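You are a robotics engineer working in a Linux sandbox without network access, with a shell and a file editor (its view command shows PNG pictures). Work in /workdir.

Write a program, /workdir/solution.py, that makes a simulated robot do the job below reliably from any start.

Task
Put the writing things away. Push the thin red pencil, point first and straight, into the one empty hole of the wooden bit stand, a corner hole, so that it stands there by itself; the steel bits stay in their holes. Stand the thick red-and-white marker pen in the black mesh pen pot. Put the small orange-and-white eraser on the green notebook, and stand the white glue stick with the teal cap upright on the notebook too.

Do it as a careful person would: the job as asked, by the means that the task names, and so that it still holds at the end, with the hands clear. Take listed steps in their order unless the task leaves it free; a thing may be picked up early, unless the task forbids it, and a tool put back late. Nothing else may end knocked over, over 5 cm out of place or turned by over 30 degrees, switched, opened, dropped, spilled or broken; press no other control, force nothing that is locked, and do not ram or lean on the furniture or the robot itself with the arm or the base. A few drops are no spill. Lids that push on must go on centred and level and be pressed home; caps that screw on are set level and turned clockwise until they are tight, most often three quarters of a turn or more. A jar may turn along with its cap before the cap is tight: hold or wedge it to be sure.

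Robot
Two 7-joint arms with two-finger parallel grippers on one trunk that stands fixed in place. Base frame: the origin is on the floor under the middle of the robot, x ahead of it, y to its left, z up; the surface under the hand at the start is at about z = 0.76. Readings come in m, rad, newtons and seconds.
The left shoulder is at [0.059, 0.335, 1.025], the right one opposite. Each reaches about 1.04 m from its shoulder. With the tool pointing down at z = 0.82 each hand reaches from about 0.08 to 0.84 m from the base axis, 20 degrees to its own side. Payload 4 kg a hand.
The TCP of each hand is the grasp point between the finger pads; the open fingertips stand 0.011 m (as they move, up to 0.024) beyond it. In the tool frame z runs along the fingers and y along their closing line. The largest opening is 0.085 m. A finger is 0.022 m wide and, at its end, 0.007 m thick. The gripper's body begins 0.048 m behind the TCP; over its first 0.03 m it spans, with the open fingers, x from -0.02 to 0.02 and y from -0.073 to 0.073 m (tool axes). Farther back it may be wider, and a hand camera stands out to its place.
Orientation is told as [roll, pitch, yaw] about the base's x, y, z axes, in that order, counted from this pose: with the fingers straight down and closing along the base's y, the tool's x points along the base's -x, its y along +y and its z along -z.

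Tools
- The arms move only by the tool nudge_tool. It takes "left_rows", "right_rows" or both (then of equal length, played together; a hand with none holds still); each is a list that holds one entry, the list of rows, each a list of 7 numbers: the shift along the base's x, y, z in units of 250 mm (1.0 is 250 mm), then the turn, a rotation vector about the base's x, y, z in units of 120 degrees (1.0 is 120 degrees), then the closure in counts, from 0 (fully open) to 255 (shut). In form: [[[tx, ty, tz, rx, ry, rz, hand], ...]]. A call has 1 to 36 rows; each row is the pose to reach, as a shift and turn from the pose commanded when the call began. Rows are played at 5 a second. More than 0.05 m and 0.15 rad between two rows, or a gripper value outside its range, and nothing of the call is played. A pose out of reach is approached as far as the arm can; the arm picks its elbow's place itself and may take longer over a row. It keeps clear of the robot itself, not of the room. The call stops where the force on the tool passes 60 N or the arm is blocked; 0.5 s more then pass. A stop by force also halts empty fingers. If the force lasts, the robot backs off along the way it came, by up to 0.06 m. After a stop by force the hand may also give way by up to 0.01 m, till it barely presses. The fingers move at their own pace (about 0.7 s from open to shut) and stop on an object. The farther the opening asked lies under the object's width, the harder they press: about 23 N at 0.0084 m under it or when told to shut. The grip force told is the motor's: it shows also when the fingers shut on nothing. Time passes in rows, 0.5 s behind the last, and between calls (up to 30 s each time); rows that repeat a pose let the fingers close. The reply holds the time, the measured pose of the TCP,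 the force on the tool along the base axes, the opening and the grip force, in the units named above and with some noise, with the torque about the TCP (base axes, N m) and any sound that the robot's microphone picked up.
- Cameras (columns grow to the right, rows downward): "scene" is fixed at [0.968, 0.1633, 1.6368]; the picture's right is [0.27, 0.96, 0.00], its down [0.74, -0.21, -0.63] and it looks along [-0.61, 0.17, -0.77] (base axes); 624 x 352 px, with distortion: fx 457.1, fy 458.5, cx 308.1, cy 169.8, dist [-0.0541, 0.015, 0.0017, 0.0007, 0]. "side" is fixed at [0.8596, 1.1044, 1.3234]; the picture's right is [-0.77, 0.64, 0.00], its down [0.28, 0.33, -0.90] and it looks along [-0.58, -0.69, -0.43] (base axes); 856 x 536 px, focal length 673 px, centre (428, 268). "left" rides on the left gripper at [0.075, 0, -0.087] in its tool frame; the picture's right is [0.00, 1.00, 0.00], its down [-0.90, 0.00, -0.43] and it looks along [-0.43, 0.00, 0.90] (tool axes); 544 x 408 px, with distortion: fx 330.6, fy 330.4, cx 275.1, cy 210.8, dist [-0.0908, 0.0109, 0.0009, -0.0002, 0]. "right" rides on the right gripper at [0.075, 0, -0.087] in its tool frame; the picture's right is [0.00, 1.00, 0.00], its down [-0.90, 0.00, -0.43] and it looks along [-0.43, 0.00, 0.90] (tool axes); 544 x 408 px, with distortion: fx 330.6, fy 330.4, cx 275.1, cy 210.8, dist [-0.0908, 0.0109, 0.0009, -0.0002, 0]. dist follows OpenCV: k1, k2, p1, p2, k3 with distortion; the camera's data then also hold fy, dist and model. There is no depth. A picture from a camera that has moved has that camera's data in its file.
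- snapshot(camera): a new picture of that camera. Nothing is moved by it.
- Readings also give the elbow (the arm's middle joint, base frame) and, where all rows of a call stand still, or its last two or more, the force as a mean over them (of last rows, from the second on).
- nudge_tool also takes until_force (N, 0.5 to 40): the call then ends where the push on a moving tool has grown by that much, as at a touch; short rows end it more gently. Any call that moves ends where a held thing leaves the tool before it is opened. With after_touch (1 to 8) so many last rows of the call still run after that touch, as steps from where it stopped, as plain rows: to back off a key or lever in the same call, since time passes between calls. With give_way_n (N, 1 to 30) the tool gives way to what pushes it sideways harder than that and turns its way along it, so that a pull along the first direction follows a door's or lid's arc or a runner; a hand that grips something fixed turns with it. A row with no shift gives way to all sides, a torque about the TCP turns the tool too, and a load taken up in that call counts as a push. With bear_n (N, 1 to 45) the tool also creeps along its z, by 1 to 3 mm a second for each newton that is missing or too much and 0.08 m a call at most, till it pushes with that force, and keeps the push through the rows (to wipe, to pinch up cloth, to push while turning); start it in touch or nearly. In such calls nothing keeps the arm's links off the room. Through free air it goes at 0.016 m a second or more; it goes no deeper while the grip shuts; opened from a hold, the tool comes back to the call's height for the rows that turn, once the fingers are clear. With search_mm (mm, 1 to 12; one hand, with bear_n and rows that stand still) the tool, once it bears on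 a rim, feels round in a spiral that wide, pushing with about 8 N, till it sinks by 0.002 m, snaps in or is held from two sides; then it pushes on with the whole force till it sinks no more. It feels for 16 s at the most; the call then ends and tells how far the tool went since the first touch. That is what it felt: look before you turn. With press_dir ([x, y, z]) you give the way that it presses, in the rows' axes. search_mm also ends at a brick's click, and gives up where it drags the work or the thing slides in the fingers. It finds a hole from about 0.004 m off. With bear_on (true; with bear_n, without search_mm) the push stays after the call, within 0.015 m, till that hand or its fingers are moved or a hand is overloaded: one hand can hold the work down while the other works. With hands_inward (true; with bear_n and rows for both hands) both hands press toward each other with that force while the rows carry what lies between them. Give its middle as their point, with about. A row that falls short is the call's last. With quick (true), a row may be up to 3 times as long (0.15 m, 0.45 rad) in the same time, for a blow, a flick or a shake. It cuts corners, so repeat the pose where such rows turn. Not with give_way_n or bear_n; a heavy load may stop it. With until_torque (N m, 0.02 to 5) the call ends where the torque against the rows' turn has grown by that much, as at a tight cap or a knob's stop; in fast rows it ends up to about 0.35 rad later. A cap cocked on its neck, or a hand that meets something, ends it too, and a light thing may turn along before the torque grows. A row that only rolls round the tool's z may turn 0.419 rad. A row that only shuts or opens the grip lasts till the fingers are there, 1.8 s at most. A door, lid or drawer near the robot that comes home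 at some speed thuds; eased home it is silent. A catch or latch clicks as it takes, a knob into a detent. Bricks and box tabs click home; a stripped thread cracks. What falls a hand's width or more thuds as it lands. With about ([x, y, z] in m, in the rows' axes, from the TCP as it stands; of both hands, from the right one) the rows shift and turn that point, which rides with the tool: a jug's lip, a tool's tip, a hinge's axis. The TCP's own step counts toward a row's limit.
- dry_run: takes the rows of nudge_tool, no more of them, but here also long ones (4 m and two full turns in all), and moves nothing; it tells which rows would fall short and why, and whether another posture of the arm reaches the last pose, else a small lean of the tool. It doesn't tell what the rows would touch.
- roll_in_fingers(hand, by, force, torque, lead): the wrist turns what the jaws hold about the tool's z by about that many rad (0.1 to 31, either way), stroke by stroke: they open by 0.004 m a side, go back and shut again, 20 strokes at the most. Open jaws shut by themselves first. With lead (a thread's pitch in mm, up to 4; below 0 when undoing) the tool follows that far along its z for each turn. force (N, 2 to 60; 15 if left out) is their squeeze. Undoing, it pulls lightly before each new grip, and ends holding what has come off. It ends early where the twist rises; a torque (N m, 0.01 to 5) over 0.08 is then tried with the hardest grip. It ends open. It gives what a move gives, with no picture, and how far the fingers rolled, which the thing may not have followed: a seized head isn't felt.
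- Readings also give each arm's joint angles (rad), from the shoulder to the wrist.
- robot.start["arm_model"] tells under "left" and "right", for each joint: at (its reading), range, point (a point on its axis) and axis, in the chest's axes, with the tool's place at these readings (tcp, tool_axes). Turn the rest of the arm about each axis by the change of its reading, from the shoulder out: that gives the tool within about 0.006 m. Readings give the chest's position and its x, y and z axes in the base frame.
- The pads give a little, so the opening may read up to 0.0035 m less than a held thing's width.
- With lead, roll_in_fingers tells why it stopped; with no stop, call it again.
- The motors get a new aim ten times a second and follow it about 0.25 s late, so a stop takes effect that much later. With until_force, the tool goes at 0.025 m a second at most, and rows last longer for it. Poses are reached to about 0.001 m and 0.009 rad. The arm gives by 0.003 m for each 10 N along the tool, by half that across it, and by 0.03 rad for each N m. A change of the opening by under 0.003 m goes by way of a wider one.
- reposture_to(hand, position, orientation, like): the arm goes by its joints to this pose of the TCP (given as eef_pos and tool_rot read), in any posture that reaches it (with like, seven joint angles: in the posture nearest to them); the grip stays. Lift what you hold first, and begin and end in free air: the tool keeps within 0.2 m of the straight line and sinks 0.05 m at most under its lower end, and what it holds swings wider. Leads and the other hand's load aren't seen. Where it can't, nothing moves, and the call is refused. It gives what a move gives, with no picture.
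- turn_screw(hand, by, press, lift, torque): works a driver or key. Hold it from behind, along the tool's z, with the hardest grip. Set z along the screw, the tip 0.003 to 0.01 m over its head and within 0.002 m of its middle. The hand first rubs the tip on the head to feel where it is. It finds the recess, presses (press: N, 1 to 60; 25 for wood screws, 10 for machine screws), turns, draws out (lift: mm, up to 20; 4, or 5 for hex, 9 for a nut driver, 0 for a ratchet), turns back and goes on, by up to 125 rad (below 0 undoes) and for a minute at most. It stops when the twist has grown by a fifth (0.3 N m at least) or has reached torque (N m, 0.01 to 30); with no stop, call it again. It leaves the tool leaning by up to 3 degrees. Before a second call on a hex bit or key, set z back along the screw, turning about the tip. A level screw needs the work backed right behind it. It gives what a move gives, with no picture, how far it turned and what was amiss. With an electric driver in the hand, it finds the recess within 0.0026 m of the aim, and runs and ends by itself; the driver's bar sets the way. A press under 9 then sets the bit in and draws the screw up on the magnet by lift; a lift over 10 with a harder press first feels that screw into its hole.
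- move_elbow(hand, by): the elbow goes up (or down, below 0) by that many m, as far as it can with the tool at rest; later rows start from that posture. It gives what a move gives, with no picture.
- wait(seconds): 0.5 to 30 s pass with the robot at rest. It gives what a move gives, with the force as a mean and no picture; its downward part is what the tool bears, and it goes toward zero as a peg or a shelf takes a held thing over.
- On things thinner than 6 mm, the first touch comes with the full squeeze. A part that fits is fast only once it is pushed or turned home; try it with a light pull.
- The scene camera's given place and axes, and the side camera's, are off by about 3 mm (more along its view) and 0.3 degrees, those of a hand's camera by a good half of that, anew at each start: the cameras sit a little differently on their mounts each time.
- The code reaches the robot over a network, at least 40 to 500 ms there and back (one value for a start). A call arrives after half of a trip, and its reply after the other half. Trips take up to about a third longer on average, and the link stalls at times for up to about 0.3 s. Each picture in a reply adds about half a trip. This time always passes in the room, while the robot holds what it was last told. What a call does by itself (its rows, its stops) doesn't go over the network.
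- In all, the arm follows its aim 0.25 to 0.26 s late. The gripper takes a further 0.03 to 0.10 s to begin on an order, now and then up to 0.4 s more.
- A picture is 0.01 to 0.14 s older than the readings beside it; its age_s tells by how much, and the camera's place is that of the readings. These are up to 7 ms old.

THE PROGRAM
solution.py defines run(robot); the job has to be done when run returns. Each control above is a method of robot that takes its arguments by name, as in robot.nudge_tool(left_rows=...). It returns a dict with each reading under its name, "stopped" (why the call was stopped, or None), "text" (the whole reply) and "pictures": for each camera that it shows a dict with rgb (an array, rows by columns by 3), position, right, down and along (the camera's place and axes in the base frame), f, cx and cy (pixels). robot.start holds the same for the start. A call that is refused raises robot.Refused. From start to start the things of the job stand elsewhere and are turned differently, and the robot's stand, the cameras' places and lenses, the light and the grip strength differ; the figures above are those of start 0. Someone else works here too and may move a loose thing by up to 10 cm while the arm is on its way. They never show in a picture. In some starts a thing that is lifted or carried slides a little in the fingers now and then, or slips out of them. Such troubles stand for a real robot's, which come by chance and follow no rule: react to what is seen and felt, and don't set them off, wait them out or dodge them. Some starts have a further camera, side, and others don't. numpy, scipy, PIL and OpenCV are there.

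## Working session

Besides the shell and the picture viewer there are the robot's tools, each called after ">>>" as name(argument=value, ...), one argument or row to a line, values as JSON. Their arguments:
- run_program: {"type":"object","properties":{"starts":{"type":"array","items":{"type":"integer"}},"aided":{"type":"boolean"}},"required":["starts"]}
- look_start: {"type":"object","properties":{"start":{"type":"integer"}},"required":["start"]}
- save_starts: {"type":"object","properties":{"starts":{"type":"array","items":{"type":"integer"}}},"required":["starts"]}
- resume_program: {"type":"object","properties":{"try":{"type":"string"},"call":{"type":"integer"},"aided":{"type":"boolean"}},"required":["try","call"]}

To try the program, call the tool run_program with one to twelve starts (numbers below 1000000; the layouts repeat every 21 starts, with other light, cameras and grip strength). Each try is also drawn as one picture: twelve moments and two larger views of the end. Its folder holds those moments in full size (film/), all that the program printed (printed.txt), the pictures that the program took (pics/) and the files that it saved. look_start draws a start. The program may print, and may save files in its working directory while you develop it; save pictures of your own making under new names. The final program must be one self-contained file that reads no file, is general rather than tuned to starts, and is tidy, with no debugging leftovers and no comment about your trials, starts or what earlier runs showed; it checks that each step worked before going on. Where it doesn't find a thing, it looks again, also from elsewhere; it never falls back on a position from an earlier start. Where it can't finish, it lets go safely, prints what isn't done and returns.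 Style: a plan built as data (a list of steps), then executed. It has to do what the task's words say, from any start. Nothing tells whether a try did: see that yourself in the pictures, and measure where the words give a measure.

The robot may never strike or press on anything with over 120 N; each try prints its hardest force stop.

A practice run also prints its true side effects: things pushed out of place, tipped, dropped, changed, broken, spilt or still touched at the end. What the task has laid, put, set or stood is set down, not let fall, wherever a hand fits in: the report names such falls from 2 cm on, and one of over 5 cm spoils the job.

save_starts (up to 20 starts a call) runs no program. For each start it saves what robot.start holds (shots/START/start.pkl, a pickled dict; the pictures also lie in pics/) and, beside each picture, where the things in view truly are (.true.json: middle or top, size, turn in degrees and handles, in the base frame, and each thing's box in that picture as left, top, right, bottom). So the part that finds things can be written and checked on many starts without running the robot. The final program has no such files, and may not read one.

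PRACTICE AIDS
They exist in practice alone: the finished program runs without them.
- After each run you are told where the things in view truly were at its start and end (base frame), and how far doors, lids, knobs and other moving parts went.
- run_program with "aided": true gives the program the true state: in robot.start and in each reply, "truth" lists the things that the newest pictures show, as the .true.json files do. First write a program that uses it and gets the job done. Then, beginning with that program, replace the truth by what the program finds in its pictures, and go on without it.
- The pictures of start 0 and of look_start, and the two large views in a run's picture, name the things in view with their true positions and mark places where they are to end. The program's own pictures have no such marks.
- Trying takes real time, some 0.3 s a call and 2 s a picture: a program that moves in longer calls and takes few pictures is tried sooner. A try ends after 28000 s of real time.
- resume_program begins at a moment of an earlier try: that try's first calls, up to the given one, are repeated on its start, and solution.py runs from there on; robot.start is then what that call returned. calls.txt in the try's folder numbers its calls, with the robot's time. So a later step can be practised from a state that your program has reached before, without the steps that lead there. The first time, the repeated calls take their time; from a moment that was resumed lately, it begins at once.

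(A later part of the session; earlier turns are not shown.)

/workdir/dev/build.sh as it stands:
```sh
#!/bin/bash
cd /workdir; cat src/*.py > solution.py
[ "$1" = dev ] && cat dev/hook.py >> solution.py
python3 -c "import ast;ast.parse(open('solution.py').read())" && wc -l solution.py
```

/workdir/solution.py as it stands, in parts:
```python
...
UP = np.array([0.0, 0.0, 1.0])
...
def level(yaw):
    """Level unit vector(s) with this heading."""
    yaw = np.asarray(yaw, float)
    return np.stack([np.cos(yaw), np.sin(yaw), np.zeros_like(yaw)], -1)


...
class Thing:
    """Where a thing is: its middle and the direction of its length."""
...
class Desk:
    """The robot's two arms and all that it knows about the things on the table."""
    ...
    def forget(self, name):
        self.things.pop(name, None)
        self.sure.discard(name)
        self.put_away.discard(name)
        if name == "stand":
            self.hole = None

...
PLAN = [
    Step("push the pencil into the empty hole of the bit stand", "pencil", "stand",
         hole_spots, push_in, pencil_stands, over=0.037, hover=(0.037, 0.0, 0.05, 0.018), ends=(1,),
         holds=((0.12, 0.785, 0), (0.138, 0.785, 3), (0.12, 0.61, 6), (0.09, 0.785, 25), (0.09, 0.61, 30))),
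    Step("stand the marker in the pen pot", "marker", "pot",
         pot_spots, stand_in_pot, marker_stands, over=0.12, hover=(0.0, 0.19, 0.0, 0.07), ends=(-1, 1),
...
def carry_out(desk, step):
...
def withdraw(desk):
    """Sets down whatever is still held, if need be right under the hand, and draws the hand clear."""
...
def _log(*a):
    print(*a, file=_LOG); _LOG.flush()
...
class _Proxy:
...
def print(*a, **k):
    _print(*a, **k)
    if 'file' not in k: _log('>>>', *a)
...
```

>>> run_program(
  starts=[54,174,178,130,35,53],
  aided=true,
)

```text
start 54: the program ran to its end; ended at 165 s after 109 calls; force stops 0; side effects: none; picture: runs/046_start54/film.png
truly, at the start (base frame, m): pencil middle [0.32, 0.45, 0.764], turned -90.0 degrees; stand hole for the size eight star bit top [0.407, 0.528, 0.77], turned -90.0 degrees; marker pen middle [0.32, 0.65, 0.769], turned -90.0 degrees; pen pot middle [0.33, 0.221, 0.809], turned 152.0 degrees; eraser middle [0.355, 0.925, 0.766], turned -94.0 degrees; notebook middle [0.676, 0.694, 0.766], turned 113.0 degrees; glue stick middle [0.441, 0.154, 0.808], turned 51.0 degrees; small cross bit middle [0.407, 0.432, 0.783], turned 0.0 degrees; size twenty star bit middle [0.407, 0.456, 0.783], turned 0.0 degrees; size fifteen star bit middle [0.407, 0.48, 0.783], turned 0.0 degrees; narrow flat bit middle [0.433, 0.432, 0.783], turned 0.0 degrees; four millimetre hex bit middle [0.433, 0.456, 0.783], turned 0.0 degrees; size ten star bit middle [0.407, 0.504, 0.783], turned 0.0 degrees; three millimetre hex bit middle [0.433, 0.48, 0.783], turned 0.0 degrees; bit stand middle [0.42, 0.48, 0.769], turned -90.0 degrees; two and a half millimetre hex bit middle [0.433, 0.504, 0.783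], turned 0.0 degrees
truly, at the end (base frame, m): pencil middle [0.412, 0.53, 0.856], turned -167.0 degrees; stand hole for the size eight star bit top [0.408, 0.528, 0.77], turned -90.0 degrees; marker pen middle [0.333, 0.219, 0.831], turned -109.0 degrees; pen pot middle [0.33, 0.221, 0.809], turned 152.0 degrees; eraser middle [0.647, 0.685, 0.779], turned -157.0 degrees; notebook middle [0.676, 0.694, 0.766], turned 113.0 degrees; glue stick middle [0.727, 0.717, 0.821], turned -15.0 degrees

start 174: the program ran to its end; ended at 145 s after 100 calls; force stops 0; side effects: none; picture: runs/046_start174/film.png
truly, at the start (base frame, m): pencil middle [0.37, 0.4, 0.764], turned -90.0 degrees; stand hole for the size eight star bit top [0.457, 0.478, 0.77], turned -90.0 degrees; marker pen middle [0.37, 0.6, 0.769], turned -90.0 degrees; pen pot middle [0.483, 0.148, 0.809], turned 71.0 degrees; eraser middle [0.519, 0.877, 0.766], turned 43.0 degrees; notebook middle [0.654, 0.596, 0.766], turned -86.0 degrees; glue stick middle [0.438, 0.255, 0.808], turned 176.0 degrees; two millimetre hex bit middle [0.483, 0.478, 0.783], turned 0.0 degrees; size ten star bit middle [0.457, 0.454, 0.783], turned 0.0 degrees; two and a half millimetre hex bit middle [0.483, 0.454, 0.783], turned 0.0 degrees; size fifteen star bit middle [0.457, 0.43, 0.783], turned 0.0 degrees; three millimetre hex bit middle [0.483, 0.43, 0.783], turned 0.0 degrees; four millimetre hex bit middle [0.483, 0.406, 0.783], turned 0.0 degrees; size twenty star bit middle [0.457, 0.406, 0.783], turned 0.0 degrees; bit stand middle [0.47, 0.43, 0.769], turned -90.0 degrees; small cross bit middle [0.457, 0.382, 0.783], turned 0.0 degrees
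truly, at the end (base frame, m): pencil middle [0.461, 0.481, 0.856], turned -145.0 degrees; stand hole for the size eight star bit top [0.458, 0.478, 0.77], turned -91.0 degrees; marker pen middle [0.48, 0.151, 0.831], turned -70.0 degrees; pen pot middle [0.483, 0.148, 0.809], turned 71.0 degrees; eraser middle [0.602, 0.587, 0.779], turned -11.0 degrees; notebook middle [0.654, 0.596, 0.766], turned -86.0 degrees; glue stick middle [0.678, 0.594, 0.821], turned -118.0 degrees

start 178: the program ran to its end; ended at 245 s after 132 calls; force stops 0; side effects: none; picture: runs/046_start178/film.png
truly, at the start (base frame, m): pencil middle [0.52, -0.15, 0.764], turned -90.0 degrees; stand hole for the size eight star bit top [0.607, -0.072, 0.77], turned -90.0 degrees; marker pen middle [0.52, 0.05, 0.769], turned -90.0 degrees; pen pot middle [0.476, -0.353, 0.809], turned -156.0 degrees; eraser middle [0.654, 0.412, 0.766], turned 15.0 degrees; notebook middle [0.797, 0.076, 0.766], turned 80.0 degrees; glue stick middle [0.519, -0.44, 0.808], turned 6.0 degrees; small cross bit middle [0.607, -0.168, 0.783], turned 0.0 degrees; size twenty star bit middle [0.607, -0.144, 0.783], turned 0.0 degrees; size fifteen star bit middle [0.607, -0.12, 0.783], turned 0.0 degrees; narrow flat bit middle [0.633, -0.168, 0.783], turned 0.0 degrees; four millimetre hex bit middle [0.633, -0.144, 0.783], turned 0.0 degrees; size ten star bit middle [0.607, -0.096, 0.783], turned 0.0 degrees; three millimetre hex bit middle [0.633, -0.12, 0.783], turned 0.0 degrees; bit stand middle [0.62, -0.12, 0.769], turned -90.0 degrees; two and a half millimetre hex bit middle [0.633, -0.096, 0.783], turned 0.0 degrees
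truly, at the end (base frame, m): pencil middle [0.612, -0.074, 0.856], turned 166.0 degrees; stand hole for the size eight star bit top [0.608, -0.073, 0.77], turned -91.0 degrees; marker pen middle [0.478, -0.35, 0.831], turned -79.0 degrees; pen pot middle [0.476, -0.353, 0.809], turned -156.0 degrees; eraser middle [0.751, 0.091, 0.779], turned -41.0 degrees; notebook middle [0.797, 0.076, 0.766], turned 80.0 degrees; glue stick middle [0.818, 0.07, 0.821], turned -82.0 degrees
  the marker slipped out of the fingers

start 130: the program ran to its end; ended at 163 s after 105 calls; force stops 0; side effects: none; picture: runs/046_start130/film.png
truly, at the start (base frame, m): pencil middle [0.509, 0.057, 0.764], turned -135.0 degrees; stand hole for the size eight star bit top [0.626, 0.05, 0.77], turned -135.0 degrees; marker pen middle [0.651, 0.198, 0.769], turned -135.0 degrees; pen pot middle [0.414, -0.187, 0.809], turned 49.0 degrees; eraser middle [0.843, 0.456, 0.766], turned -116.0 degrees; notebook middle [0.919, -0.022, 0.766], turned -51.0 degrees; glue stick middle [0.365, -0.133, 0.808], turned -35.0 degrees; small cross bit middle [0.558, -0.018, 0.783], turned -45.0 degrees; narrow flat bit middle [0.576, -0.036, 0.783], turned -45.0 degrees; screw test block middle [0.587, -0.233, 0.77], turned -129.0 degrees; four millimetre hex bit middle [0.593, -0.019, 0.783], turned -45.0 degrees; size twenty star bit middle [0.575, -0.001, 0.783], turned -45.0 degrees; size fifteen star bit middle [0.592, 0.016, 0.783], turned -45.0 degrees; three millimetre hex bit middle [0.61, -0.002, 0.783], turned -45.0 degrees; magnetic bit handle middle [0.678, -0.162, 0.771], turned -44.0 degrees; bit stand middle [0.601, 0.007, 0.769], turned -135.0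 degrees
truly, at the end (base frame, m): pencil middle [0.626, 0.046, 0.856], turned 92.0 degrees; stand hole for the size eight star bit top [0.626, 0.05, 0.77], turned -135.0 degrees; marker pen middle [0.412, -0.186, 0.831], turned -115.0 degrees; pen pot middle [0.414, -0.187, 0.809], turned 49.0 degrees; eraser middle [0.863, -0.037, 0.779], turned 161.0 degrees; notebook middle [0.919, -0.022, 0.766], turned -51.0 degrees; glue stick middle [0.917, 0.011, 0.821], turned -21.0 degrees; right lamp switch middle [0.571, -0.947, 1.124], turned to 9.0 degrees (shut -9.0, open 9.0); ring light switch middle [0.61, -0.907, 1.124], turned to 9.0 degrees (shut -9.0, open 9.0); left lamp switch middle [0.65, -0.868, 1.124], turned to 9.0 degrees (shut -9.0, open 9.0)
truly, parts that move: right lamp switch turns from -9 (shut) to 9 (open) degrees: 9 at the start, 9 to 9 on the way, 9 at the end; ring light switch turns from -9 (shut) to 9 (open) degrees: 9 at the start, 9 to 9 on the way, 9 at the end; left lamp switch turns from -9 (shut) to 9 (open) degrees: 9 at the start, 9 to 9 on the way, 9 at the end

start 35: the program ran to its end; ended at 146 s after 104 calls; force stops 0; side effects: none; picture: runs/046_start35/film.png
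truly, at the start (base frame, m): pencil middle [0.509, 0.057, 0.764], turned -135.0 degrees; stand hole for the size eight star bit top [0.626, 0.05, 0.77], turned -135.0 degrees; marker pen middle [0.651, 0.198, 0.769], turned -135.0 degrees; pen pot middle [0.335, -0.171, 0.809], turned -73.0 degrees; eraser middle [0.727, 0.27, 0.766], turned 126.0 degrees; notebook middle [0.868, -0.03, 0.766], turned 54.0 degrees; glue stick middle [0.495, 0.089, 0.808], turned 123.0 degrees; small cross bit middle [0.558, -0.018, 0.783], turned -45.0 degrees; narrow flat bit middle [0.576, -0.036, 0.783], turned -45.0 degrees; left slotted screw middle [0.579, -0.243, 0.777], turned -129.0 degrees; right slotted screw middle [0.564, -0.261, 0.777], turned -129.0 degrees; screw test block middle [0.587, -0.233, 0.77], turned -129.0 degrees; size twenty star bit middle [0.575, -0.001, 0.783], turned -45.0 degrees; four millimetre hex bit middle [0.593, -0.019, 0.783], turned -45.0 degrees; size fifteen star bit middle [0.592, 0.016, 0.783], turned -45.0 degrees; three millimetre hex bit middle [0.61, -0.002, 0.783], turned -45.0 degrees
truly, at the end (base frame, m): pencil middle [0.626, 0.046, 0.856], turned 109.0 degrees; stand hole for the size eight star bit top [0.626, 0.049, 0.77], turned -135.0 degrees; marker pen middle [0.334, -0.175, 0.831], turned -114.0 degrees; pen pot middle [0.335, -0.171, 0.809], turned -73.0 degrees; eraser middle [0.829, -0.005, 0.779], turned 143.0 degrees; notebook middle [0.868, -0.03, 0.766], turned 54.0 degrees; glue stick middle [0.869, -0.072, 0.821], turned 176.0 degrees; right lamp switch middle [0.571, -0.947, 1.124], turned to 9.0 degrees (shut -9.0, open 9.0); ring light switch middle [0.61, -0.907, 1.124], turned to 9.0 degrees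 (shut -9.0, open 9.0); left lamp switch middle [0.65, -0.868, 1.124], turned to 9.0 degrees (shut -9.0, open 9.0)
truly, parts that move: right lamp switch turns from -9 (shut) to 9 (open) degrees: 9 at the start, 9 to 9 on the way, 9 at the end; ring light switch turns from -9 (shut) to 9 (open) degrees: 9 at the start, 9 to 9 on the way, 9 at the end; left lamp switch turns from -9 (shut) to 9 (open) degrees: 9 at the start, 9 to 9 on the way, 9 at the end

start 53: the program ran to its end; ended at 202 s after 145 calls; force stops 0; side effects: none; picture: runs/046_start53/film.png
truly, at the start (base frame, m): pencil middle [0.42, 0.4, 0.764], turned -90.0 degrees; stand hole for the size eight star bit top [0.507, 0.478, 0.77], turned -90.0 degrees; marker pen middle [0.42, 0.6, 0.769], turned -90.0 degrees; pen pot middle [0.497, 0.101, 0.809], turned 36.0 degrees; eraser middle [0.429, 0.833, 0.766], turned -17.0 degrees; notebook middle [0.703, 0.67, 0.766], turned -87.0 degrees; glue stick middle [0.469, 0.259, 0.808], turned 85.0 degrees; size ten star bit middle [0.507, 0.454, 0.783], turned 0.0 degrees; size fifteen star bit middle [0.507, 0.43, 0.783], turned 0.0 degrees; size twenty star bit middle [0.507, 0.406, 0.783], turned 0.0 degrees; two millimetre hex bit middle [0.533, 0.478, 0.783], turned 0.0 degrees; two and a half millimetre hex bit middle [0.533, 0.454, 0.783], turned 0.0 degrees; small cross bit middle [0.507, 0.382, 0.783], turned 0.0 degrees; three millimetre hex bit middle [0.533, 0.43, 0.783], turned 0.0 degrees; four millimetre hex bit middle [0.533, 0.406, 0.783], turned 0.0 degrees; bit stand middle [0.52, 0.43, 0.769], turned -90.0 degrees
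truly, at the end (base frame, m): pencil middle [0.511, 0.48, 0.856], turned -158.0 degrees; stand hole for the size eight star bit top [0.508, 0.478, 0.77], turned -91.0 degrees; marker pen middle [0.497, 0.106, 0.831], turned -72.0 degrees; pen pot middle [0.497, 0.101, 0.809], turned 36.0 degrees; eraser middle [0.65, 0.661, 0.779], turned -86.0 degrees; notebook middle [0.703, 0.67, 0.766], turned -87.0 degrees; glue stick middle [0.732, 0.671, 0.821], turned -127.0 degrees
  the pencil slipped out of the fingers
  the glue slipped out of the fingers
```

```bash
cd /workdir && ls runs | awk -F_ '{print $1}' | uniq -c | tr '\n' ' '; ls runs | grep -i -v '_start[0-9]*$' | head; ls dev; sed -n 88,100p runs/045_start54/calls.txt; grep -n -B3 -A12 'slipped' runs/045_start54/log.txt | cut -c1-220 | head -60
```

```text
      1 003       1 004       1 005       1 006       2 007       1 008       4 011       1 012       1 013       1 014       4 015       6 016       1 017       6 018       1 019       1 020       1 021       1 022       1 023       1 024      10 025       1 026       1 027       3 028       4 029       1 030       4 031       4 032       6 033       4 034       8 035       6 036       8 037      12 038      12 039       9 040      12 041       4 042      12 043      12 044      12 045       6 046 70_put_X.py
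build.sh
carry.py
colstat.py
creep.py
crop.py
ed.py
edgestat.py
erhsv.py
evalh.py
evalp.py
evalv.py
evalw.py
evalx.py
exp.py
expA.py
expB.py
expC.py
expbase.py
explib.py
explib2.py
falseshow.py
falsestat.pkl
falsestat.py
feas.py
gauge.py
good_043.py
hook.py
hook_pencil.py
io_.py
kin0.py
last.sh
lg.sh
lv.py
mc.py
mkexp.sh
mkexp2.sh
modelvar.pkl
modelvar.py
mont.py
offline.py
potstat.pkl
potstat.py
potvar.pkl
potvar.py
printstat.py
probe_base.py
prop.py
ptruth.py
reglue.py
rel.py
renb.py
slide.py
slips.py
src_045
src_v1
sum.py
summ.py
t1.py
var_eraser.py
var_marker.py
varshow.py
88 126.1 s snapshot
89 128.5 s nudge_tool
90 129.8 s nudge_tool
91 131.2 s nudge_tool
92 131.6 s dry_run
93 133.9 s nudge_tool
94 135.1 s nudge_tool
95 136.8 s nudge_tool
96 136.9 s snapshot
97 137.8 s dry_run
98 140.5 s nudge_tool
99 140.6 s snapshot
100 140.9 s snapshot
31-#15 snap left
32-    paint_ends [-61.49 71.38 -1.60 3.91] cpu 0.0
33-#16 t27.5 nudge l n4 p[0.3207 0.4945 0.8241] y-89 t45 w0.0003 f[-0.6 0.4 0.0] q[-1.7 1.8 0.9 1.6 1.4]
34:>>>   the pencil slipped out of the fingers
35-#17 t28.8 nudge l n1 p[0.3211 0.4949 0.8241] y-89 t45 w0.0301 f[-0.2 -0.8 -0.8] q[-1.7 1.8 0.9 1.6 1.4]
36-#18 t30.4 nudge l n5 p[0.3208 0.4947 0.8941] y-89 t45 w0.0301 f[0.7 0.0 0.2] q[-1.8 1.8 0.7 1.6 1.3]
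37-#19 snap left
38-      TRUTH pencil [0.322 0.450 0.764] -> [0.323 0.453 0.764] yaw -91.0->-88.0 tilt 0 z [0.76, 0.768]
39-    see pencil 0.96 [0.324 0.454] err [1 1 -0] -0.1
40-    best_grip left [0.32 0.50 0.79 -1.54 0.79] w0.0076 cost 8.5 cpu 0.1
41-    best_route to [0.32 0.58 0.87 -1.54 0.70] cost 1.2 cpu 0.3
42-#21 t32.9 nudge l n5 p[0.3199 0.5779 0.8713] y-88 t40 w0.034 f[0.7 0.4 -0.4] q[-1.8 1.6 0.8 1.8 1.5]
43-#22 snap left
44-    see pencil 0.88 [0.325 0.454] err [2 1 -0] 0.6
45-    best_grip left [0.32 0.50 0.79 -1.53 0.79] w0.0076 cost 8.4 cpu 0.1
46-    best_route to [0.32 0.50 0.80 -1.53 0.79] cost 1.7 cpu 0.3
--
162-#91 t131.2 nudge l n4 p[0.3547 0.9208 0.8288] y84 t17 w0.022 f[-0.6 0.3 -0.2] q[-0.4 1.3 0.6 0.8 -0.8]
163-    best_route to [0.58 0.65 1.01 0.41 0.30] cost 2.6 cpu 0.3
164-#93 t133.9 nudge l n12 p[0.4957 0.7516 0.9560] y46 t18 w0.0 f[1.8 -2.8 1.5] q[-0.7 1.4 0.6 0.9 -0.5] STOP stopped in row 8 (left hand): the held thing left the tool; the commanded pose is now the measured one
165:>>>   the eraser slipped out of the fingers
166-#94 t135.1 nudge l n1 p[0.4920 0.7553 0.9528] y46 t17 w0.0302 f[-0.1 -0.2 0.3] q[-0.7 1.4 0.6 0.9 -0.5]
167-#95 t136.8 nudge l n5 p[0.4921 0.7552 1.0232] y46 t17 w0.0302 f[0.6 0.1 -0.4] q[-0.7 1.3 0.5 1.1 -0.4]
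168-#96 snap left
169-      TRUTH eraser [0.355 0.925 0.766] -> [0.384 0.886 0.771] yaw -94.0->-93.0 tilt 90 z [0.76, 0.782]
170-    see eraser 0.78 [0.385 0.887] err [1 1 -5] 0.6
171-    best_grip left [0.38 0.88 0.79 1.53 0.30] w0.022 cost 5.2 cpu 0.4
172-    best_route to [0.38 0.83 0.92 1.53 0.20] cost 1.4 cpu 0.2
173-#98 t140.5 nudge l n9 p[0.3824 0.8299 0.9221] y88 t12 w0.0478 f[0.9 0.9 0.7] q[-0.5 1.3 0.5 1.0 -0.9]
174-#99 snap left
175-    LOST eraser 0.73 shows 1.00 err [4 -1 -5] -0.0
176-#100 snap left
177-#101 snap scene
```

```bash
cd /workdir && grep -n -B6 -A25 'slipped' runs/045_start174/log.txt | cut -c1-220 | head -70; sed -n 34,44p runs/045_start174/calls.txt
```

```text
39-    best_grip left [0.37 0.36 0.79 -1.58 0.79] w0.0076 cost 6.8 cpu 0.1
40-#19 t29.0 nudge l n10 uf p[0.3646 0.3571 0.7839] y-91 t45 w0.0336 f[0.3 0.2 0.5] q[-1.2 2.0 0.6 0.9 1.6] STOP stopped in row 10 (left hand): the force on the tool changed by as much as was asked; the commanded pose no
41-#20 t30.2 nudge l n1 p[0.3643 0.3574 0.7847] y-91 t45 w0.0077 f[-0.3 0.0 2.9] q[-1.2 2.0 0.6 0.9 1.6]
42-#21 snap left
43-    paint_ends [-61.04 72.84 2.41 -2.26] cpu 0.0
44-#22 t31.8 nudge l n4 p[0.3651 0.3577 0.8230] y-91 t45 w0.0 f[0.5 0.2 -0.3] q[-1.2 2.0 0.5 0.9 1.6]
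45:>>>   the pencil slipped out of the fingers
46-#23 t32.9 nudge l n1 p[0.3651 0.3575 0.8228] y-91 t45 w0.03 f[0.5 -0.2 -0.1] q[-1.2 2.0 0.5 0.9 1.6]
47-#24 t34.5 nudge l n5 p[0.3639 0.3572 0.8938] y-91 t45 w0.03 f[-0.8 -0.1 0.7] q[-1.4 2.0 0.4 1.0 1.5]
48-#25 snap left
49-      TRUTH pencil [0.365 0.314 0.764] -> [0.365 0.318 0.764] yaw -89.0->-90.0 tilt 0 z [0.76, 0.768]
50-    see pencil 0.99 [0.364 0.319] err [-1 1 -0] 0.2
51-    best_grip left [0.36 0.36 0.79 -1.57 0.79] w0.0076 cost 6.7 cpu 0.1
52-    best_route to [0.36 0.44 0.87 -1.57 0.70] cost 1.0 cpu 0.3
53-#27 t36.9 nudge l n5 p[0.3634 0.4417 0.8706] y-90 t40 w0.034 f[-0.7 0.3 0.4] q[-1.3 1.8 0.4 1.2 1.6]
54-#28 snap left
55-    see pencil 0.92 [0.366 0.320] err [1 2 -0] 0.2
56-    best_grip left [0.37 0.36 0.79 -1.57 0.79] w0.0076 cost 6.8 cpu 0.1
57-    best_route to [0.37 0.36 0.80 -1.57 0.79] cost 1.7 cpu 0.3
58-#30 t39.2 nudge l n5 p[0.3674 0.3629 0.8052] y-90 t45 w0.034 f[-0.7 -1.3 0.4] q[-1.2 2.0 0.5 0.9 1.6]
59-#31 snap left
60-    see pencil 0.94 [0.363 0.319] err [-2 1 -0] 0.9
61-    best_grip left [0.36 0.36 0.79 -1.56 0.79] w0.0076 cost 6.7 cpu 0.1
62-#32 t42.2 nudge l n10 uf p[0.3601 0.3622 0.7842] y-89 t45 w0.034 f[-0.5 0.3 0.1] q[-1.2 2.0 0.6 0.8 1.6] STOP stopped in row 10 (left hand): the force on the tool changed by as much as was asked; the commanded pose no
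63-#33 t43.5 nudge l n1 p[0.3607 0.3629 0.7849] y-89 t45 w0.0076 f[0.0 -0.1 2.7] q[-1.2 2.0 0.6 0.8 1.6]
64-#34 snap left
65-      TRUTH pencil [0.365 0.318 0.764] -> [0.362 0.318 0.764] yaw -90.0->-88.0 tilt 1 z [0.76, 0.768]
66-    paint_ends [-61.07 72.61 2.08 -1.16] cpu 0.0
67-#35 t45.0 nudge l n4 p[0.3608 0.3644 0.8239] y-89 t45 w0.0076 f[0.5 0.4 0.0] q[-1.2 2.0 0.5 0.9 1.5]
68-    best_route to [0.48 0.55 0.94 1.57 -0.79] cost 6.1 cpu 0.3
69-#37 t49.1 nudge l n15 p[0.3994 0.4489 0.9836] y4 t-5 w0.0076 f[-0.1 0.4 0.5] q[-0.9 1.8 0.3 1.2 -0.1]
70-#38 t52.7 nudge l n15 p[0.4769 0.5506 0.9356] y90 t-45 w0.0 f[-0.3 0.3 0.0] q[-0.5 1.1 -0.2 1.6 -0.9]
71:>>>   the pencil slipped out of the fingers
72-#39 t53.9 nudge l n1 p[0.4769 0.5506 0.9360] y90 t-45 w0.0301 f[0.7 -0.3 1.0] q[-0.5 1.1 -0.2 1.6 -0.9]
73-#40 t55.5 nudge l n5 p[0.4770 0.5503 1.0058] y90 t-45 w0.0301 f[-1.6 0.6 0.2] q[-0.5 1.0 -0.2 1.8 -1.0]
74-#41 snap left
75-      TRUTH pencil [0.362 0.318 0.764] -> [0.518 0.410 0.778] yaw -88.0->136.0 tilt 119 z [0.758, 0.797]
76-    see pencil 0.85 [0.513 0.401] err [-5 -9 -14] 6.9
77-    best_grip left [0.55 0.38 0.79 2.49 0.79] w0.0076 cost 5.1 cpu 0.1
78-    best_route to [0.59 0.35 0.90 2.49 0.45] cost 3.1 cpu 0.3
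79-#43 t60.0 nudge l n15 p[0.5863 0.3461 0.8991] y142 t26 w0.0341 f[0.0 0.3 -0.4] q[-0.0 1.0 0.2 1.6 -2.6]
80-#44 snap left
81-    see pencil 0.82 [0.516 0.411] err [-2 1 -14] 2.6
82-    best_grip left [0.55 0.38 0.79 2.42 0.79] w0.0076 cost 5.0 cpu 0.1
83-    best_route to [0.55 0.38 0.80 2.42 0.79] cost 1.1 cpu 0.3
84-#46 t62.5 nudge l n6 p[0.5483 0.3821 0.8043] y139 t45 w0.0341 f[-0.4 -0.1 0.4] q[0.0 0.9 0.4 1.7 -2.6]
85-#47 snap left
86-    see pencil 0.76 [0.518 0.408] err [-0 -2 -14] 2.4
87-    best_grip left [0.55 0.38 0.79 2.42 0.79] w0.0076 cost 4.5 cpu 0.0
88-#48 t65.6 nudge l n10 uf p[0.5509 0.3788 0.7842] y139 t45 w0.0341 f[0.4 -0.3 0.6] q[0.1 0.9 0.4 1.7 -2.6] STOP stopped in row 10 (left hand): the force on the tool changed by as much as was asked; the commanded pose n
89-#49 t66.8 nudge l n1 p[0.5514 0.3785 0.7851] y139 t45 w0.007 f[-1.3 -0.7 2.7] q[0.1 0.9 0.4 1.7 -2.6]
90-#50 snap left
91-    paint_ends [-33.57 103.28 1.57 1.27] cpu 0.0
92-#51 t68.4 nudge l n4 p[0.5514 0.3785 0.8233] y139 t45 w0.0063 f[0.4 -0.2 -0.5] q[0.1 0.9 0.4 1.7 -2.6]
93-    best_route to [0.48 0.55 0.94 1.57 -0.79] cost 3.3 cpu 0.3
94-#53 t72.8 nudge l n17 p[0.4761 0.5502 0.9384] y90 t-45 w0.0063 f[1.0 -0.7 0.3] q[-0.5 1.1 -0.2 1.6 -0.9]
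95-#54 snap left
96-      TRUTH pencil [0.517 0.409 0.778] -> [0.476 0.542 0.892] yaw 139.0->89.0 tilt 91 z [0.807, 0.978]
34 43.6 s snapshot
35 45.0 s nudge_tool
36 45.5 s dry_run
37 49.1 s nudge_tool
38 52.7 s nudge_tool
39 53.9 s nudge_tool
40 55.5 s nudge_tool
41 55.6 s snapshot
42 56.4 s dry_run
43 60.0 s nudge_tool
44 60.1 s snapshot
```

```bash
cd /workdir && cat > dev/hook_resume.py <<'E'

# ======== RESUME HOOK ========
def run(robot):
    st = dict(robot.start)
    print(sorted(k for k in st if not k.startswith(('left', 'right'))))
    if 'arm_model' not in st:
        st['arm_model'] = {'left': {'point': [[0.059, 0.335, 0]]}, 'right': {'point': [[0.059, -0.335, 0]]}}
    st['pictures'] = {}
    for cam in ('scene', 'side', 'left', 'right'):
        try: st['pictures'][cam] = robot.snapshot(camera=cam)['pictures'][cam]
        except robot.Refused: pass
    p = _Proxy(robot); p.start = st
    try:
        desk = Desk(p); desk.fallen |= set(_FALLEN); desk.arm = desk.arms[_HAND]
        for n in _FALLEN:
            if n in desk.things: desk.forget(n)
        for n, (c, yaw) in _FIRST.items():
            desk.first_seen[n] = Thing(n, np.array(c), UP if yaw is None else level(np.radians(yaw)))
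        for step in PLAN:
            if step.thing in _STEPS: carry_out(desk, step)
        withdraw(desk)
    except _Abort: print('ABORT')
    except Exception:
        _log(_tb.format_exc()); raise
E
cat > dev/res.sh <<'E'
#!/bin/bash
# usage: res.sh 'python assignments'
cd /workdir; dev/build.sh dev; echo "$1" >> solution.py; cat dev/hook_resume.py >> solution.py
E
chmod +x dev/res.sh; dev/res.sh '_FALLEN=["eraser"]; _HAND="left"; _STEPS=["eraser"]; _FIRST={"eraser":([0.355,0.925,0.766],-94)}'
```

```text
2007 solution.py
```

>>> resume_program(
  try="045_start54",
  call=95,
  aided=true,
)

```text
start 54: the program ran to its end; ended at 279 s after 111 calls; force stops 0; side effects: none; picture: runs/047_start54/film.png
truly, at the start (base frame, m): pencil middle [0.32, 0.45, 0.764], turned -90.0 degrees; stand hole for the size eight star bit top [0.407, 0.528, 0.77], turned -90.0 degrees; marker pen middle [0.32, 0.65, 0.769], turned -90.0 degrees; pen pot middle [0.33, 0.221, 0.809], turned 152.0 degrees; eraser middle [0.355, 0.925, 0.766], turned -94.0 degrees; notebook middle [0.676, 0.694, 0.766], turned 113.0 degrees; glue stick middle [0.441, 0.154, 0.808], turned 51.0 degrees; small cross bit middle [0.407, 0.432, 0.783], turned 0.0 degrees; size twenty star bit middle [0.407, 0.456, 0.783], turned 0.0 degrees; size fifteen star bit middle [0.407, 0.48, 0.783], turned 0.0 degrees; narrow flat bit middle [0.433, 0.432, 0.783], turned 0.0 degrees; four millimetre hex bit middle [0.433, 0.456, 0.783], turned 0.0 degrees; size ten star bit middle [0.407, 0.504, 0.783], turned 0.0 degrees; three millimetre hex bit middle [0.433, 0.48, 0.783], turned 0.0 degrees; bit stand middle [0.42, 0.48, 0.769], turned -90.0 degrees; two and a half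 millimetre hex bit middle [0.433, 0.504, 0.783], turned 0.0 degrees
truly, at the end (base frame, m): pencil middle [0.404, 0.531, 0.856], turned -45.0 degrees; stand hole for the size eight star bit top [0.407, 0.528, 0.77], turned -90.0 degrees; marker pen middle [0.334, 0.221, 0.831], turned -110.0 degrees; pen pot middle [0.33, 0.221, 0.809], turned 152.0 degrees; eraser middle [0.632, 0.677, 0.779], turned -141.0 degrees; notebook middle [0.676, 0.694, 0.766], turned 113.0 degrees; glue stick middle [0.441, 0.154, 0.808], turned 51.0 degrees
['arm_model', 'chest axes', 'chest position', 'pictures', 'stopped', 'text', 'time_s', 'truth']
  the eraser lies on its edge
  the eraser lies face down
  the eraser slipped out of the fingers
```

```bash
cd /workdir && grep -v 'best_route\|dry' runs/047_start54/log.txt | cut -c1-170 | grep -v '^    see \(pot\|glue\|stand\|marker\|pencil\)' | head -150
```

```text
>>> ['arm_model', 'chest axes', 'chest position', 'pictures', 'stopped', 'text', 'time_s', 'truth']
    see notebook 0.99 [0.675 0.697] err [-1 3 0] -1.1
    see eraser 0.80 [0.385 0.887] err [1 1 -5] 0.7
#2 t143.8 nudge l n15 p[0.2876 0.2679 1.0087] y-45 t12 w0.0852 f[-0.1 -0.6 -0.5] q[-2.4 2.2 0.2 1.0 0.4]
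#3 snap left
#4 snap left
#5 snap scene
#6 snap side
    see eraser 0.96 [0.383 0.893] EDGE err [-1 7 0] -0.7
    best_grip left [0.37 0.89 0.78 -0.06 0.79] w0.062 cost 4.7 cpu 0.0
#8 t150.4 nudge l n18 p[0.2589 0.9017 0.8849] y-4 t40 w0.0852 f[0.1 -0.1 0.5] q[-1.1 1.3 0.3 1.0 1.3]
#9 snap left
    see eraser 1.00 [0.382 0.886] EDGE err [-2 0 0] 2.1
    best_grip left [0.37 0.89 0.78 -0.02 0.79] w0.062 cost 4.7 cpu 0.0
#11 t153.0 nudge l n6 p[0.3646 0.8860 0.8177] y-1 t45 w0.0852 f[-1.4 -0.3 1.6] q[-1.1 1.4 0.3 0.7 1.2]
#12 snap left
    see eraser 1.00 [0.383 0.887] EDGE err [-1 1 0] -0.0
    best_grip left [0.37 0.89 0.78 -0.05 0.79] w0.062 cost 4.7 cpu 0.0
>>>   the eraser lies on its edge
    best_grip left [0.37 0.89 0.78 -0.05 0.79] w0.062 cost 4.7 cpu 0.0
#14 t155.8 nudge l n6 p[0.2582 0.8939 0.8871] y-3 t40 w0.0852 f[-0.1 -0.5 0.6] q[-1.1 1.3 0.3 1.0 1.3]
#15 snap left
    see eraser 1.00 [0.383 0.886] EDGE err [-1 0 0] 1.3
    best_grip left [0.37 0.89 0.78 -0.03 0.79] w0.062 cost 4.7 cpu 0.0
#17 t158.5 nudge l n6 p[0.3673 0.8850 0.8186] y-2 t45 w0.0852 f[-0.2 -0.4 -0.7] q[-1.1 1.4 0.3 0.7 1.2]
#18 snap left
    see eraser 1.00 [0.383 0.887] EDGE err [-1 1 0] 0.4
    best_grip left [0.37 0.89 0.78 -0.05 0.79] w0.062 cost 4.7 cpu 0.0
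#19 t161.4 nudge l n9 uf p[0.3652 0.8886 0.7821] y-3 t45 w0.0852 f[0.8 0.1 -0.5] q[-1.1 1.3 0.4 0.7 1.3]
#20 t163.0 nudge l n1 p[0.3650 0.8887 0.7821] y-3 t45 w0.062 f[0.5 -0.2 -0.1] q[-1.1 1.3 0.4 0.7 1.3]
#21 t164.5 nudge l n4 p[0.3640 0.8872 0.8228] y-3 t45 w0.062 f[-0.6 0.1 -0.4] q[-1.1 1.3 0.4 0.7 1.2]
#23 t170.0 nudge l n22 p[0.5717 0.5458 0.9611] y-113 t-45 w0.062 f[-0.3 1.1 1.1] q[-0.8 1.8 1.4 1.2 1.0]
#24 snap left
      TRUTH eraser [0.384 0.886 0.771] -> [0.576 0.556 0.940] yaw -93.0->157.0 tilt 176 z [0.934, 0.947]
    see notebook 1.00 [0.678 0.699] err [2 5 0] 0.1
#26 t172.9 nudge l n7 p[0.6290 0.6701 0.8263] y-112 t-45 w0.062 f[0.0 -0.4 0.4] q[-0.7 1.6 1.7 1.0 1.0]
#27 t175.5 nudge l n15 uf p[0.6283 0.6682 0.8019] y-112 t-45 w0.062 f[-0.9 0.7 0.7] q[-0.6 1.6 1.8 1.0 0.9] STOP stopped in row 10 (left hand): the force on the tool chan
    see eraser 1.00 [0.632 0.679] err [56 123 -156] 1.1
#28 t176.6 nudge l n1 p[0.6283 0.6682 0.8018] y-112 t-45 w0.0817 f[-0.2 -0.4 0.2] q[-0.6 1.6 1.8 1.0 0.9]
#29 t178.2 nudge l n5 p[0.6063 0.6158 0.8889] y-112 t-45 w0.0817 f[-0.7 0.6 0.4] q[-0.7 1.7 1.6 1.1 1.0]
#30 snap left
      TRUTH eraser [0.576 0.556 0.940] -> [0.632 0.678 0.779] yaw 157.0->158.0 tilt 180 z [0.773, 0.785]
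    see eraser 1.00 [0.633 0.679] err [1 1 -0] 2.1
    best_grip left [0.63 0.68 0.80 5.94 0.30] w0.022 cost 3.8 cpu 0.3
#32 t183.5 nudge l n17 p[0.5807 0.6977 0.9337] y-20 t12 w0.0479 f[-0.1 0.1 0.7] q[-0.9 1.0 0.6 1.3 0.7]
#33 snap left
    see eraser 1.00 [0.631 0.678] err [-1 0 -0] -2.2
    best_grip left [0.63 0.68 0.80 5.86 0.30] w0.022 cost 3.8 cpu 0.3
#35 t186.5 nudge l n6 p[0.6300 0.6799 0.8227] y-24 t17 w0.0479 f[0.4 -0.5 0.4] q[-0.9 1.1 0.7 1.0 0.7]
#36 snap left
    see eraser 0.92 [0.633 0.678] err [1 0 -0] -0.5
    best_grip left [0.63 0.68 0.80 5.89 0.30] w0.022 cost 3.7 cpu 0.3
#37 snap left
>>>   the eraser lies face down
    best_grip left [0.60 0.69 0.80 -0.39 0.96] w0.022 cost 4.4 cpu 0.0
#39 t190.2 nudge l n8 p[0.4993 0.7327 0.8614] y-23 t52 w0.0479 f[0.3 0.6 0.2] q[-1.3 1.5 0.5 0.8 1.2]
#40 snap left
    see eraser 1.00 [0.631 0.680] err [-1 2 -0] 0.1
    see notebook 0.98 [0.674 0.695] err [-2 1 0] 0.1
    best_grip left [0.60 0.69 0.80 -0.38 0.96] w0.022 cost 4.4 cpu 0.0
#42 t193.0 nudge l n6 p[0.6008 0.6906 0.8225] y-22 t55 w0.0479 f[0.3 -0.7 -0.8] q[-1.2 1.4 0.5 0.6 1.1]
#43 snap left
    see eraser 1.00 [0.631 0.678] err [-1 0 -0] 0.2
    best_grip left [0.60 0.69 0.80 -0.38 0.96] w0.022 cost 4.4 cpu 0.0
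#44 t195.3 nudge l n6 uf p[0.6018 0.6916 0.7979] y-22 t55 w0.0479 f[0.6 0.1 -0.1] q[-1.2 1.4 0.5 0.5 1.1]
#45 t196.6 nudge l n1 p[0.6018 0.6915 0.7981] y-22 t55 w0.0221 f[-0.5 0.2 0.4] q[-1.2 1.4 0.5 0.5 1.1]
#46 t198.0 nudge l n4 p[0.6009 0.6915 0.8385] y-22 t55 w0.0221 f[-0.8 0.1 -0.2] q[-1.3 1.5 0.5 0.6 1.1]
#48 t203.7 nudge l n22 p[0.5632 0.5103 0.9753] y-112 t-52 w0.0221 f[0.4 -0.2 0.5] q[-0.9 1.9 1.5 1.4 0.9]
#49 snap left
      TRUTH eraser [0.632 0.678 0.779] -> [0.573 0.537 0.949] yaw 158.0->-108.0 tilt 73 z [0.917, 0.98]
    see notebook 0.99 [0.678 0.701] err [2 7 0] -0.1
#51 t206.8 nudge l n8 p[0.6213 0.6557 0.8582] y-112 t-53 w0.0221 f[0.4 -0.5 -0.1] q[-0.7 1.7 1.9 1.2 0.9]
#52 t209.7 nudge l n15 uf p[0.6225 0.6557 0.8307] y-112 t-53 w0.0221 f[0.3 0.5 0.7] q[-0.7 1.7 1.9 1.2 0.8] STOP stopped in row 11 (left hand): the force on the tool chan
    see eraser 1.00 [0.633 0.682] up err [60 145 -143]
#53 t210.7 nudge l n1 p[0.6226 0.6548 0.8307] y-112 t-52 w0.0416 f[1.2 -0.8 0.8] q[-0.7 1.7 1.9 1.2 0.8]
#54 t212.4 nudge l n5 p[0.5973 0.5960 0.9106] y-112 t-52 w0.0416 f[-0.6 -1.0 -0.5] q[-0.8 1.8 1.7 1.3 0.8]
#55 snap left
      TRUTH eraser [0.573 0.537 0.949] -> [0.621 0.654 0.779] yaw -108.0->-111.0 tilt 0 z [0.773, 0.785]
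    see eraser 1.00 [0.621 0.656] err [0 2 -0] 0.8
    best_grip left [0.62 0.65 0.80 1.22 0.30] w0.022 cost 3.8 cpu 0.4
#57 t217.4 nudge l n15 p[0.6020 0.5995 0.9200] y-13 t-15 w0.0478 f[1.4 -1.5 0.1] q[-0.8 0.7 0.8 1.8 0.4]
#58 t220.8 nudge l n14 p[0.6017 0.6052 0.9347] y70 t11 w0.0478 f[0.2 0.9 -0.1] q[-0.6 1.2 0.6 1.2 -1.2]
#59 snap left
    see eraser 1.00 [0.621 0.653] err [0 -1 -0] -0.9
    best_grip left [0.62 0.65 0.80 1.19 0.30] w0.022 cost 3.9 cpu 0.4
#61 t224.0 nudge l n6 p[0.6202 0.6512 0.8227] y68 t17 w0.0478 f[-0.2 -0.1 0.3] q[-0.5 1.3 0.8 0.9 -1.3]
#62 snap left
    see eraser 1.00 [0.621 0.653] err [0 -1 -0] -0.2
    best_grip left [0.62 0.65 0.80 1.20 0.30] w0.022 cost 3.9 cpu 0.4
#63 snap left
    best_grip left [0.62 0.65 0.80 1.20 0.30] w0.022 cost 3.9 cpu 0.4
#65 t227.7 nudge l n6 p[0.6007 0.6003 0.9342] y69 t12 w0.0478 f[0.0 -0.6 0.3] q[-0.6 1.2 0.6 1.2 -1.2]
#66 snap left
    see eraser 1.00 [0.620 0.653] err [-1 -1 -0] -0.9
    best_grip left [0.62 0.65 0.80 1.19 0.30] w0.022 cost 3.9 cpu 0.4
#68 t230.7 nudge l n6 p[0.6204 0.6495 0.8212] y68 t17 w0.0478 f[-0.4 -0.7 0.0] q[-0.5 1.3 0.8 0.9 -1.3]
#69 snap left
    see eraser 0.97 [0.621 0.654] err [0 -0 -0] 0.2
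    best_grip left [0.62 0.65 0.80 1.21 0.30] w0.022 cost 3.9 cpu 0.3
#70 t233.3 nudge l n6 uf p[0.6195 0.6524 0.8023] y69 t18 w0.0478 f[-0.4 0.0 -0.3] q[-0.5 1.3 0.8 0.9 -1.3]
#71 t234.5 nudge l n1 p[0.6194 0.6526 0.8025] y69 t18 w0.0221 f[-0.2 -0.6 -0.2] q[-0.5 1.3 0.8 0.9 -1.3]
#72 t236.0 nudge l n4 p[0.6199 0.6534 0.8414] y69 t17 w0.0221 f[-0.6 -0.3 -1.0] q[-0.5 1.3 0.8 0.9 -1.3]
#74 t238.6 nudge l n7 p[0.5979 0.6334 1.0147] y53 t18 w0.0221 f[0.6 0.1 0.1] q[-0.7 1.2 0.7 1.2 -0.8]
#75 snap left
      TRUTH eraser [0.621 0.654 0.779] -> [0.599 0.635 0.991] yaw -111.0->-127.0 tilt 0 z [0.985, 0.997]
    see notebook 0.95 [0.676 0.697] err [0 3 0] 1.8
#77 t241.6 nudge l n7 p[0.6294 0.6743 0.8326] y55 t17 w0.0004 f[0.5 0.4 -0.5] q[-0.6 1.3 0.8 0.9 -1.0]
>>>   the eraser slipped out of the fingers
#78 t242.8 nudge l n1 p[0.6294 0.6744 0.8329] y55 t17 w0.0303 f[0.1 -0.5 -0.4] q[-0.6 1.3 0.8 0.9 -1.0]
#79 t244.4 nudge l n5 p[0.6290 0.6748 0.9024] y55 t17 w0.0303 f[0.4 -0.1 -0.1] q[-0.6 1.2 0.7 1.0 -0.9]
#80 snap left
      TRUTH eraser [0.599 0.635 0.991] -> [0.628 0.675 0.779] yaw -127.0->-125.0 tilt 0 z [0.773, 0.785]
    see eraser 0.99 [0.628 0.675] err [0 0 -0] -1.2
    best_grip left [0.63 0.67 0.80 0.94 0.30] w0.022 cost 3.7 cpu 0.4
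#82 t247.5 nudge l n5 p[0.5938 0.6295 0.9349] y54 t12 w0.0479 f[0.2 0.6 1.3] q[-0.7 1.2 0.7 1.1 -0.9]
#83 snap left
    see eraser 1.00 [0.627 0.675] err [-1 -0 -0] -0.2
    best_grip left [0.63 0.67 0.80 0.96 0.30] w0.022 cost 3.7 cpu 0.4
#85 t250.6 nudge l n6 p[0.6289 0.6738 0.8211] y55 t17 w0.0479 f[0.1 0.3 -0.6] q[-0.6 1.3 0.8 0.9 -1.0]
#86 snap left
    see eraser 0.97 [0.628 0.675] err [0 -0 -0] 0.5
    best_grip left [0.63 0.67 0.80 0.97 0.30] w0.022 cost 3.7 cpu 0.4
#87 snap left
    best_grip left [0.63 0.67 0.80 0.97 0.30] w0.022 cost 3.7 cpu 0.4
#89 t254.3 nudge l n6 p[0.5948 0.6269 0.9352] y55 t12 w0.0479 f[-0.5 -0.3 -0.9] q[-0.7 1.3 0.6 1.1 -0.9]
#90 snap left
    see eraser 1.00 [0.628 0.674] err [-0 -1 -0] 1.6
    best_grip left [0.63 0.67 0.80 0.99 0.30] w0.022 cost 3.8 cpu 0.4
#92 t257.6 nudge l n6 p[0.6255 0.6726 0.8222] y56 t17 w0.0479 f[0.6 0.0 -0.7] q[-0.6 1.3 0.8 0.9 -1.0]
#93 snap left
    see eraser 0.98 [0.629 0.674] err [1 -1 -0] -0.8
    best_grip left [0.63 0.67 0.80 0.95 0.30] w0.022 cost 3.7 cpu 0.4
#94 t260.3 nudge l n6 uf p[0.6285 0.6712 0.8007] y55 t17 w0.0479 f[0.2 0.3 0.6] q[-0.6 1.3 0.9 0.8 -1.0]
#95 t261.5 nudge l n1 p[0.6282 0.6713 0.8013] y55 t17 w0.0219 f[0.0 -0.3 0.0] q[-0.6 1.3 0.9 0.8 -1.0]
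#96 t263.0 nudge l n4 p[0.6276 0.6712 0.8408] y55 t17 w0.0219 f[1.1 0.5 -0.3] q[-0.6 1.3 0.8 0.9 -1.0]
#98 t265.6 nudge l n7 p[0.5867 0.6384 1.0130] y40 t17 w0.0219 f[0.1 0.6 0.3] q[-0.8 1.3 0.7 1.1 -0.6]
#99 snap left
      TRUTH eraser [0.628 0.675 0.779] -> [0.589 0.641 0.988] yaw -125.0->-140.0 tilt 1 z [0.982, 0.994]
    see notebook 0.96 [0.676 0.697] err [0 3 0] 1.2
#101 t268.8 nudge l n7 p[0.6276 0.6750 0.8314] y39 t17 w0.0219 f[0.4 -0.8 -0.7] q[-0.7 1.3 0.8 0.8 -0.7]
#102 t271.4 nudge l n15 uf p[0.6292 0.6745 0.8062] y39 t17 w0.0219 f[0.4 0.0 0.4] q[-0.6 1.3 0.8 0.8 -0.7] STOP stopped in row 9 (left hand): the force on the tool change
    see eraser 1.00 [0.631 0.676] err [42 35 -204] -0.6
#103 t272.4 nudge l n1 p[0.6292 0.6746 0.8062] y39 t17 w0.0419 f[0.1 -0.7 -0.3] q[-0.6 1.3 0.8 0.8 -0.7]
#104 t274.3 nudge l n6 p[0.6106 0.6589 0.9123] y39 t17 w0.0419 f[-0.8 0.1 0.3] q[-0.7 1.3 0.7 1.0 -0.7]
#105 snap left
      TRUTH eraser [0.589 0.641 0.988] -> [0.632 0.677 0.779] yaw -140.0->-141.0 tilt 0 z [0.773, 0.785]
    see eraser 1.00 [0.632 0.676] err [-0 -1 -0] -1.7
#107 t278.5 nudge l n13 p[0.2290 0.7796 1.0559] y-30 t-0 w0.0419 f[-0.2 0.5 -0.6] q[-1.3 1.3 0.7 1.6 1.2]
```

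```bash
cd /workdir && dev/res.sh '_FALLEN=["pencil"]; _HAND="left"; _STEPS=["pencil"]; _FIRST={"pencil":([0.365,0.314,0.764],-89)}'
```

```text
2007 solution.py
```

>>> resume_program(
  try="045_start174",
  call=40,
  aided=true,
)

```text
start 174: the program ran to its end; ended at 152 s after 76 calls; force stops 0; side effects: none; picture: runs/048_start174/film.png
truly, at the start (base frame, m): pencil middle [0.37, 0.4, 0.764], turned -90.0 degrees; stand hole for the size eight star bit top [0.457, 0.478, 0.77], turned -90.0 degrees; marker pen middle [0.37, 0.6, 0.769], turned -90.0 degrees; pen pot middle [0.483, 0.148, 0.809], turned 71.0 degrees; eraser middle [0.519, 0.877, 0.766], turned 43.0 degrees; notebook middle [0.654, 0.596, 0.766], turned -86.0 degrees; glue stick middle [0.438, 0.255, 0.808], turned 176.0 degrees; two millimetre hex bit middle [0.483, 0.478, 0.783], turned 0.0 degrees; size ten star bit middle [0.457, 0.454, 0.783], turned 0.0 degrees; two and a half millimetre hex bit middle [0.483, 0.454, 0.783], turned 0.0 degrees; size fifteen star bit middle [0.457, 0.43, 0.783], turned 0.0 degrees; three millimetre hex bit middle [0.483, 0.43, 0.783], turned 0.0 degrees; four millimetre hex bit middle [0.483, 0.406, 0.783], turned 0.0 degrees; size twenty star bit middle [0.457, 0.406, 0.783], turned 0.0 degrees; bit stand middle [0.47, 0.43, 0.769], turned -90.0 degrees; small cross bit middle [0.457, 0.382, 0.783], turned 0.0 degrees
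truly, at the end (base frame, m): pencil middle [0.46, 0.481, 0.856], turned -138.0 degrees; stand hole for the size eight star bit top [0.458, 0.479, 0.77], turned -90.0 degrees; marker pen middle [0.37, 0.6, 0.769], turned -90.0 degrees; pen pot middle [0.483, 0.148, 0.809], turned 71.0 degrees; eraser middle [0.519, 0.877, 0.766], turned 43.0 degrees; notebook middle [0.654, 0.596, 0.766], turned -86.0 degrees; glue stick middle [0.438, 0.255, 0.808], turned 176.0 degrees
['arm_model', 'chest axes', 'chest position', 'pictures', 'stopped', 'text', 'time_s', 'truth']
  the pencil lay aslant on something
  the pencil slipped out of the fingers
```

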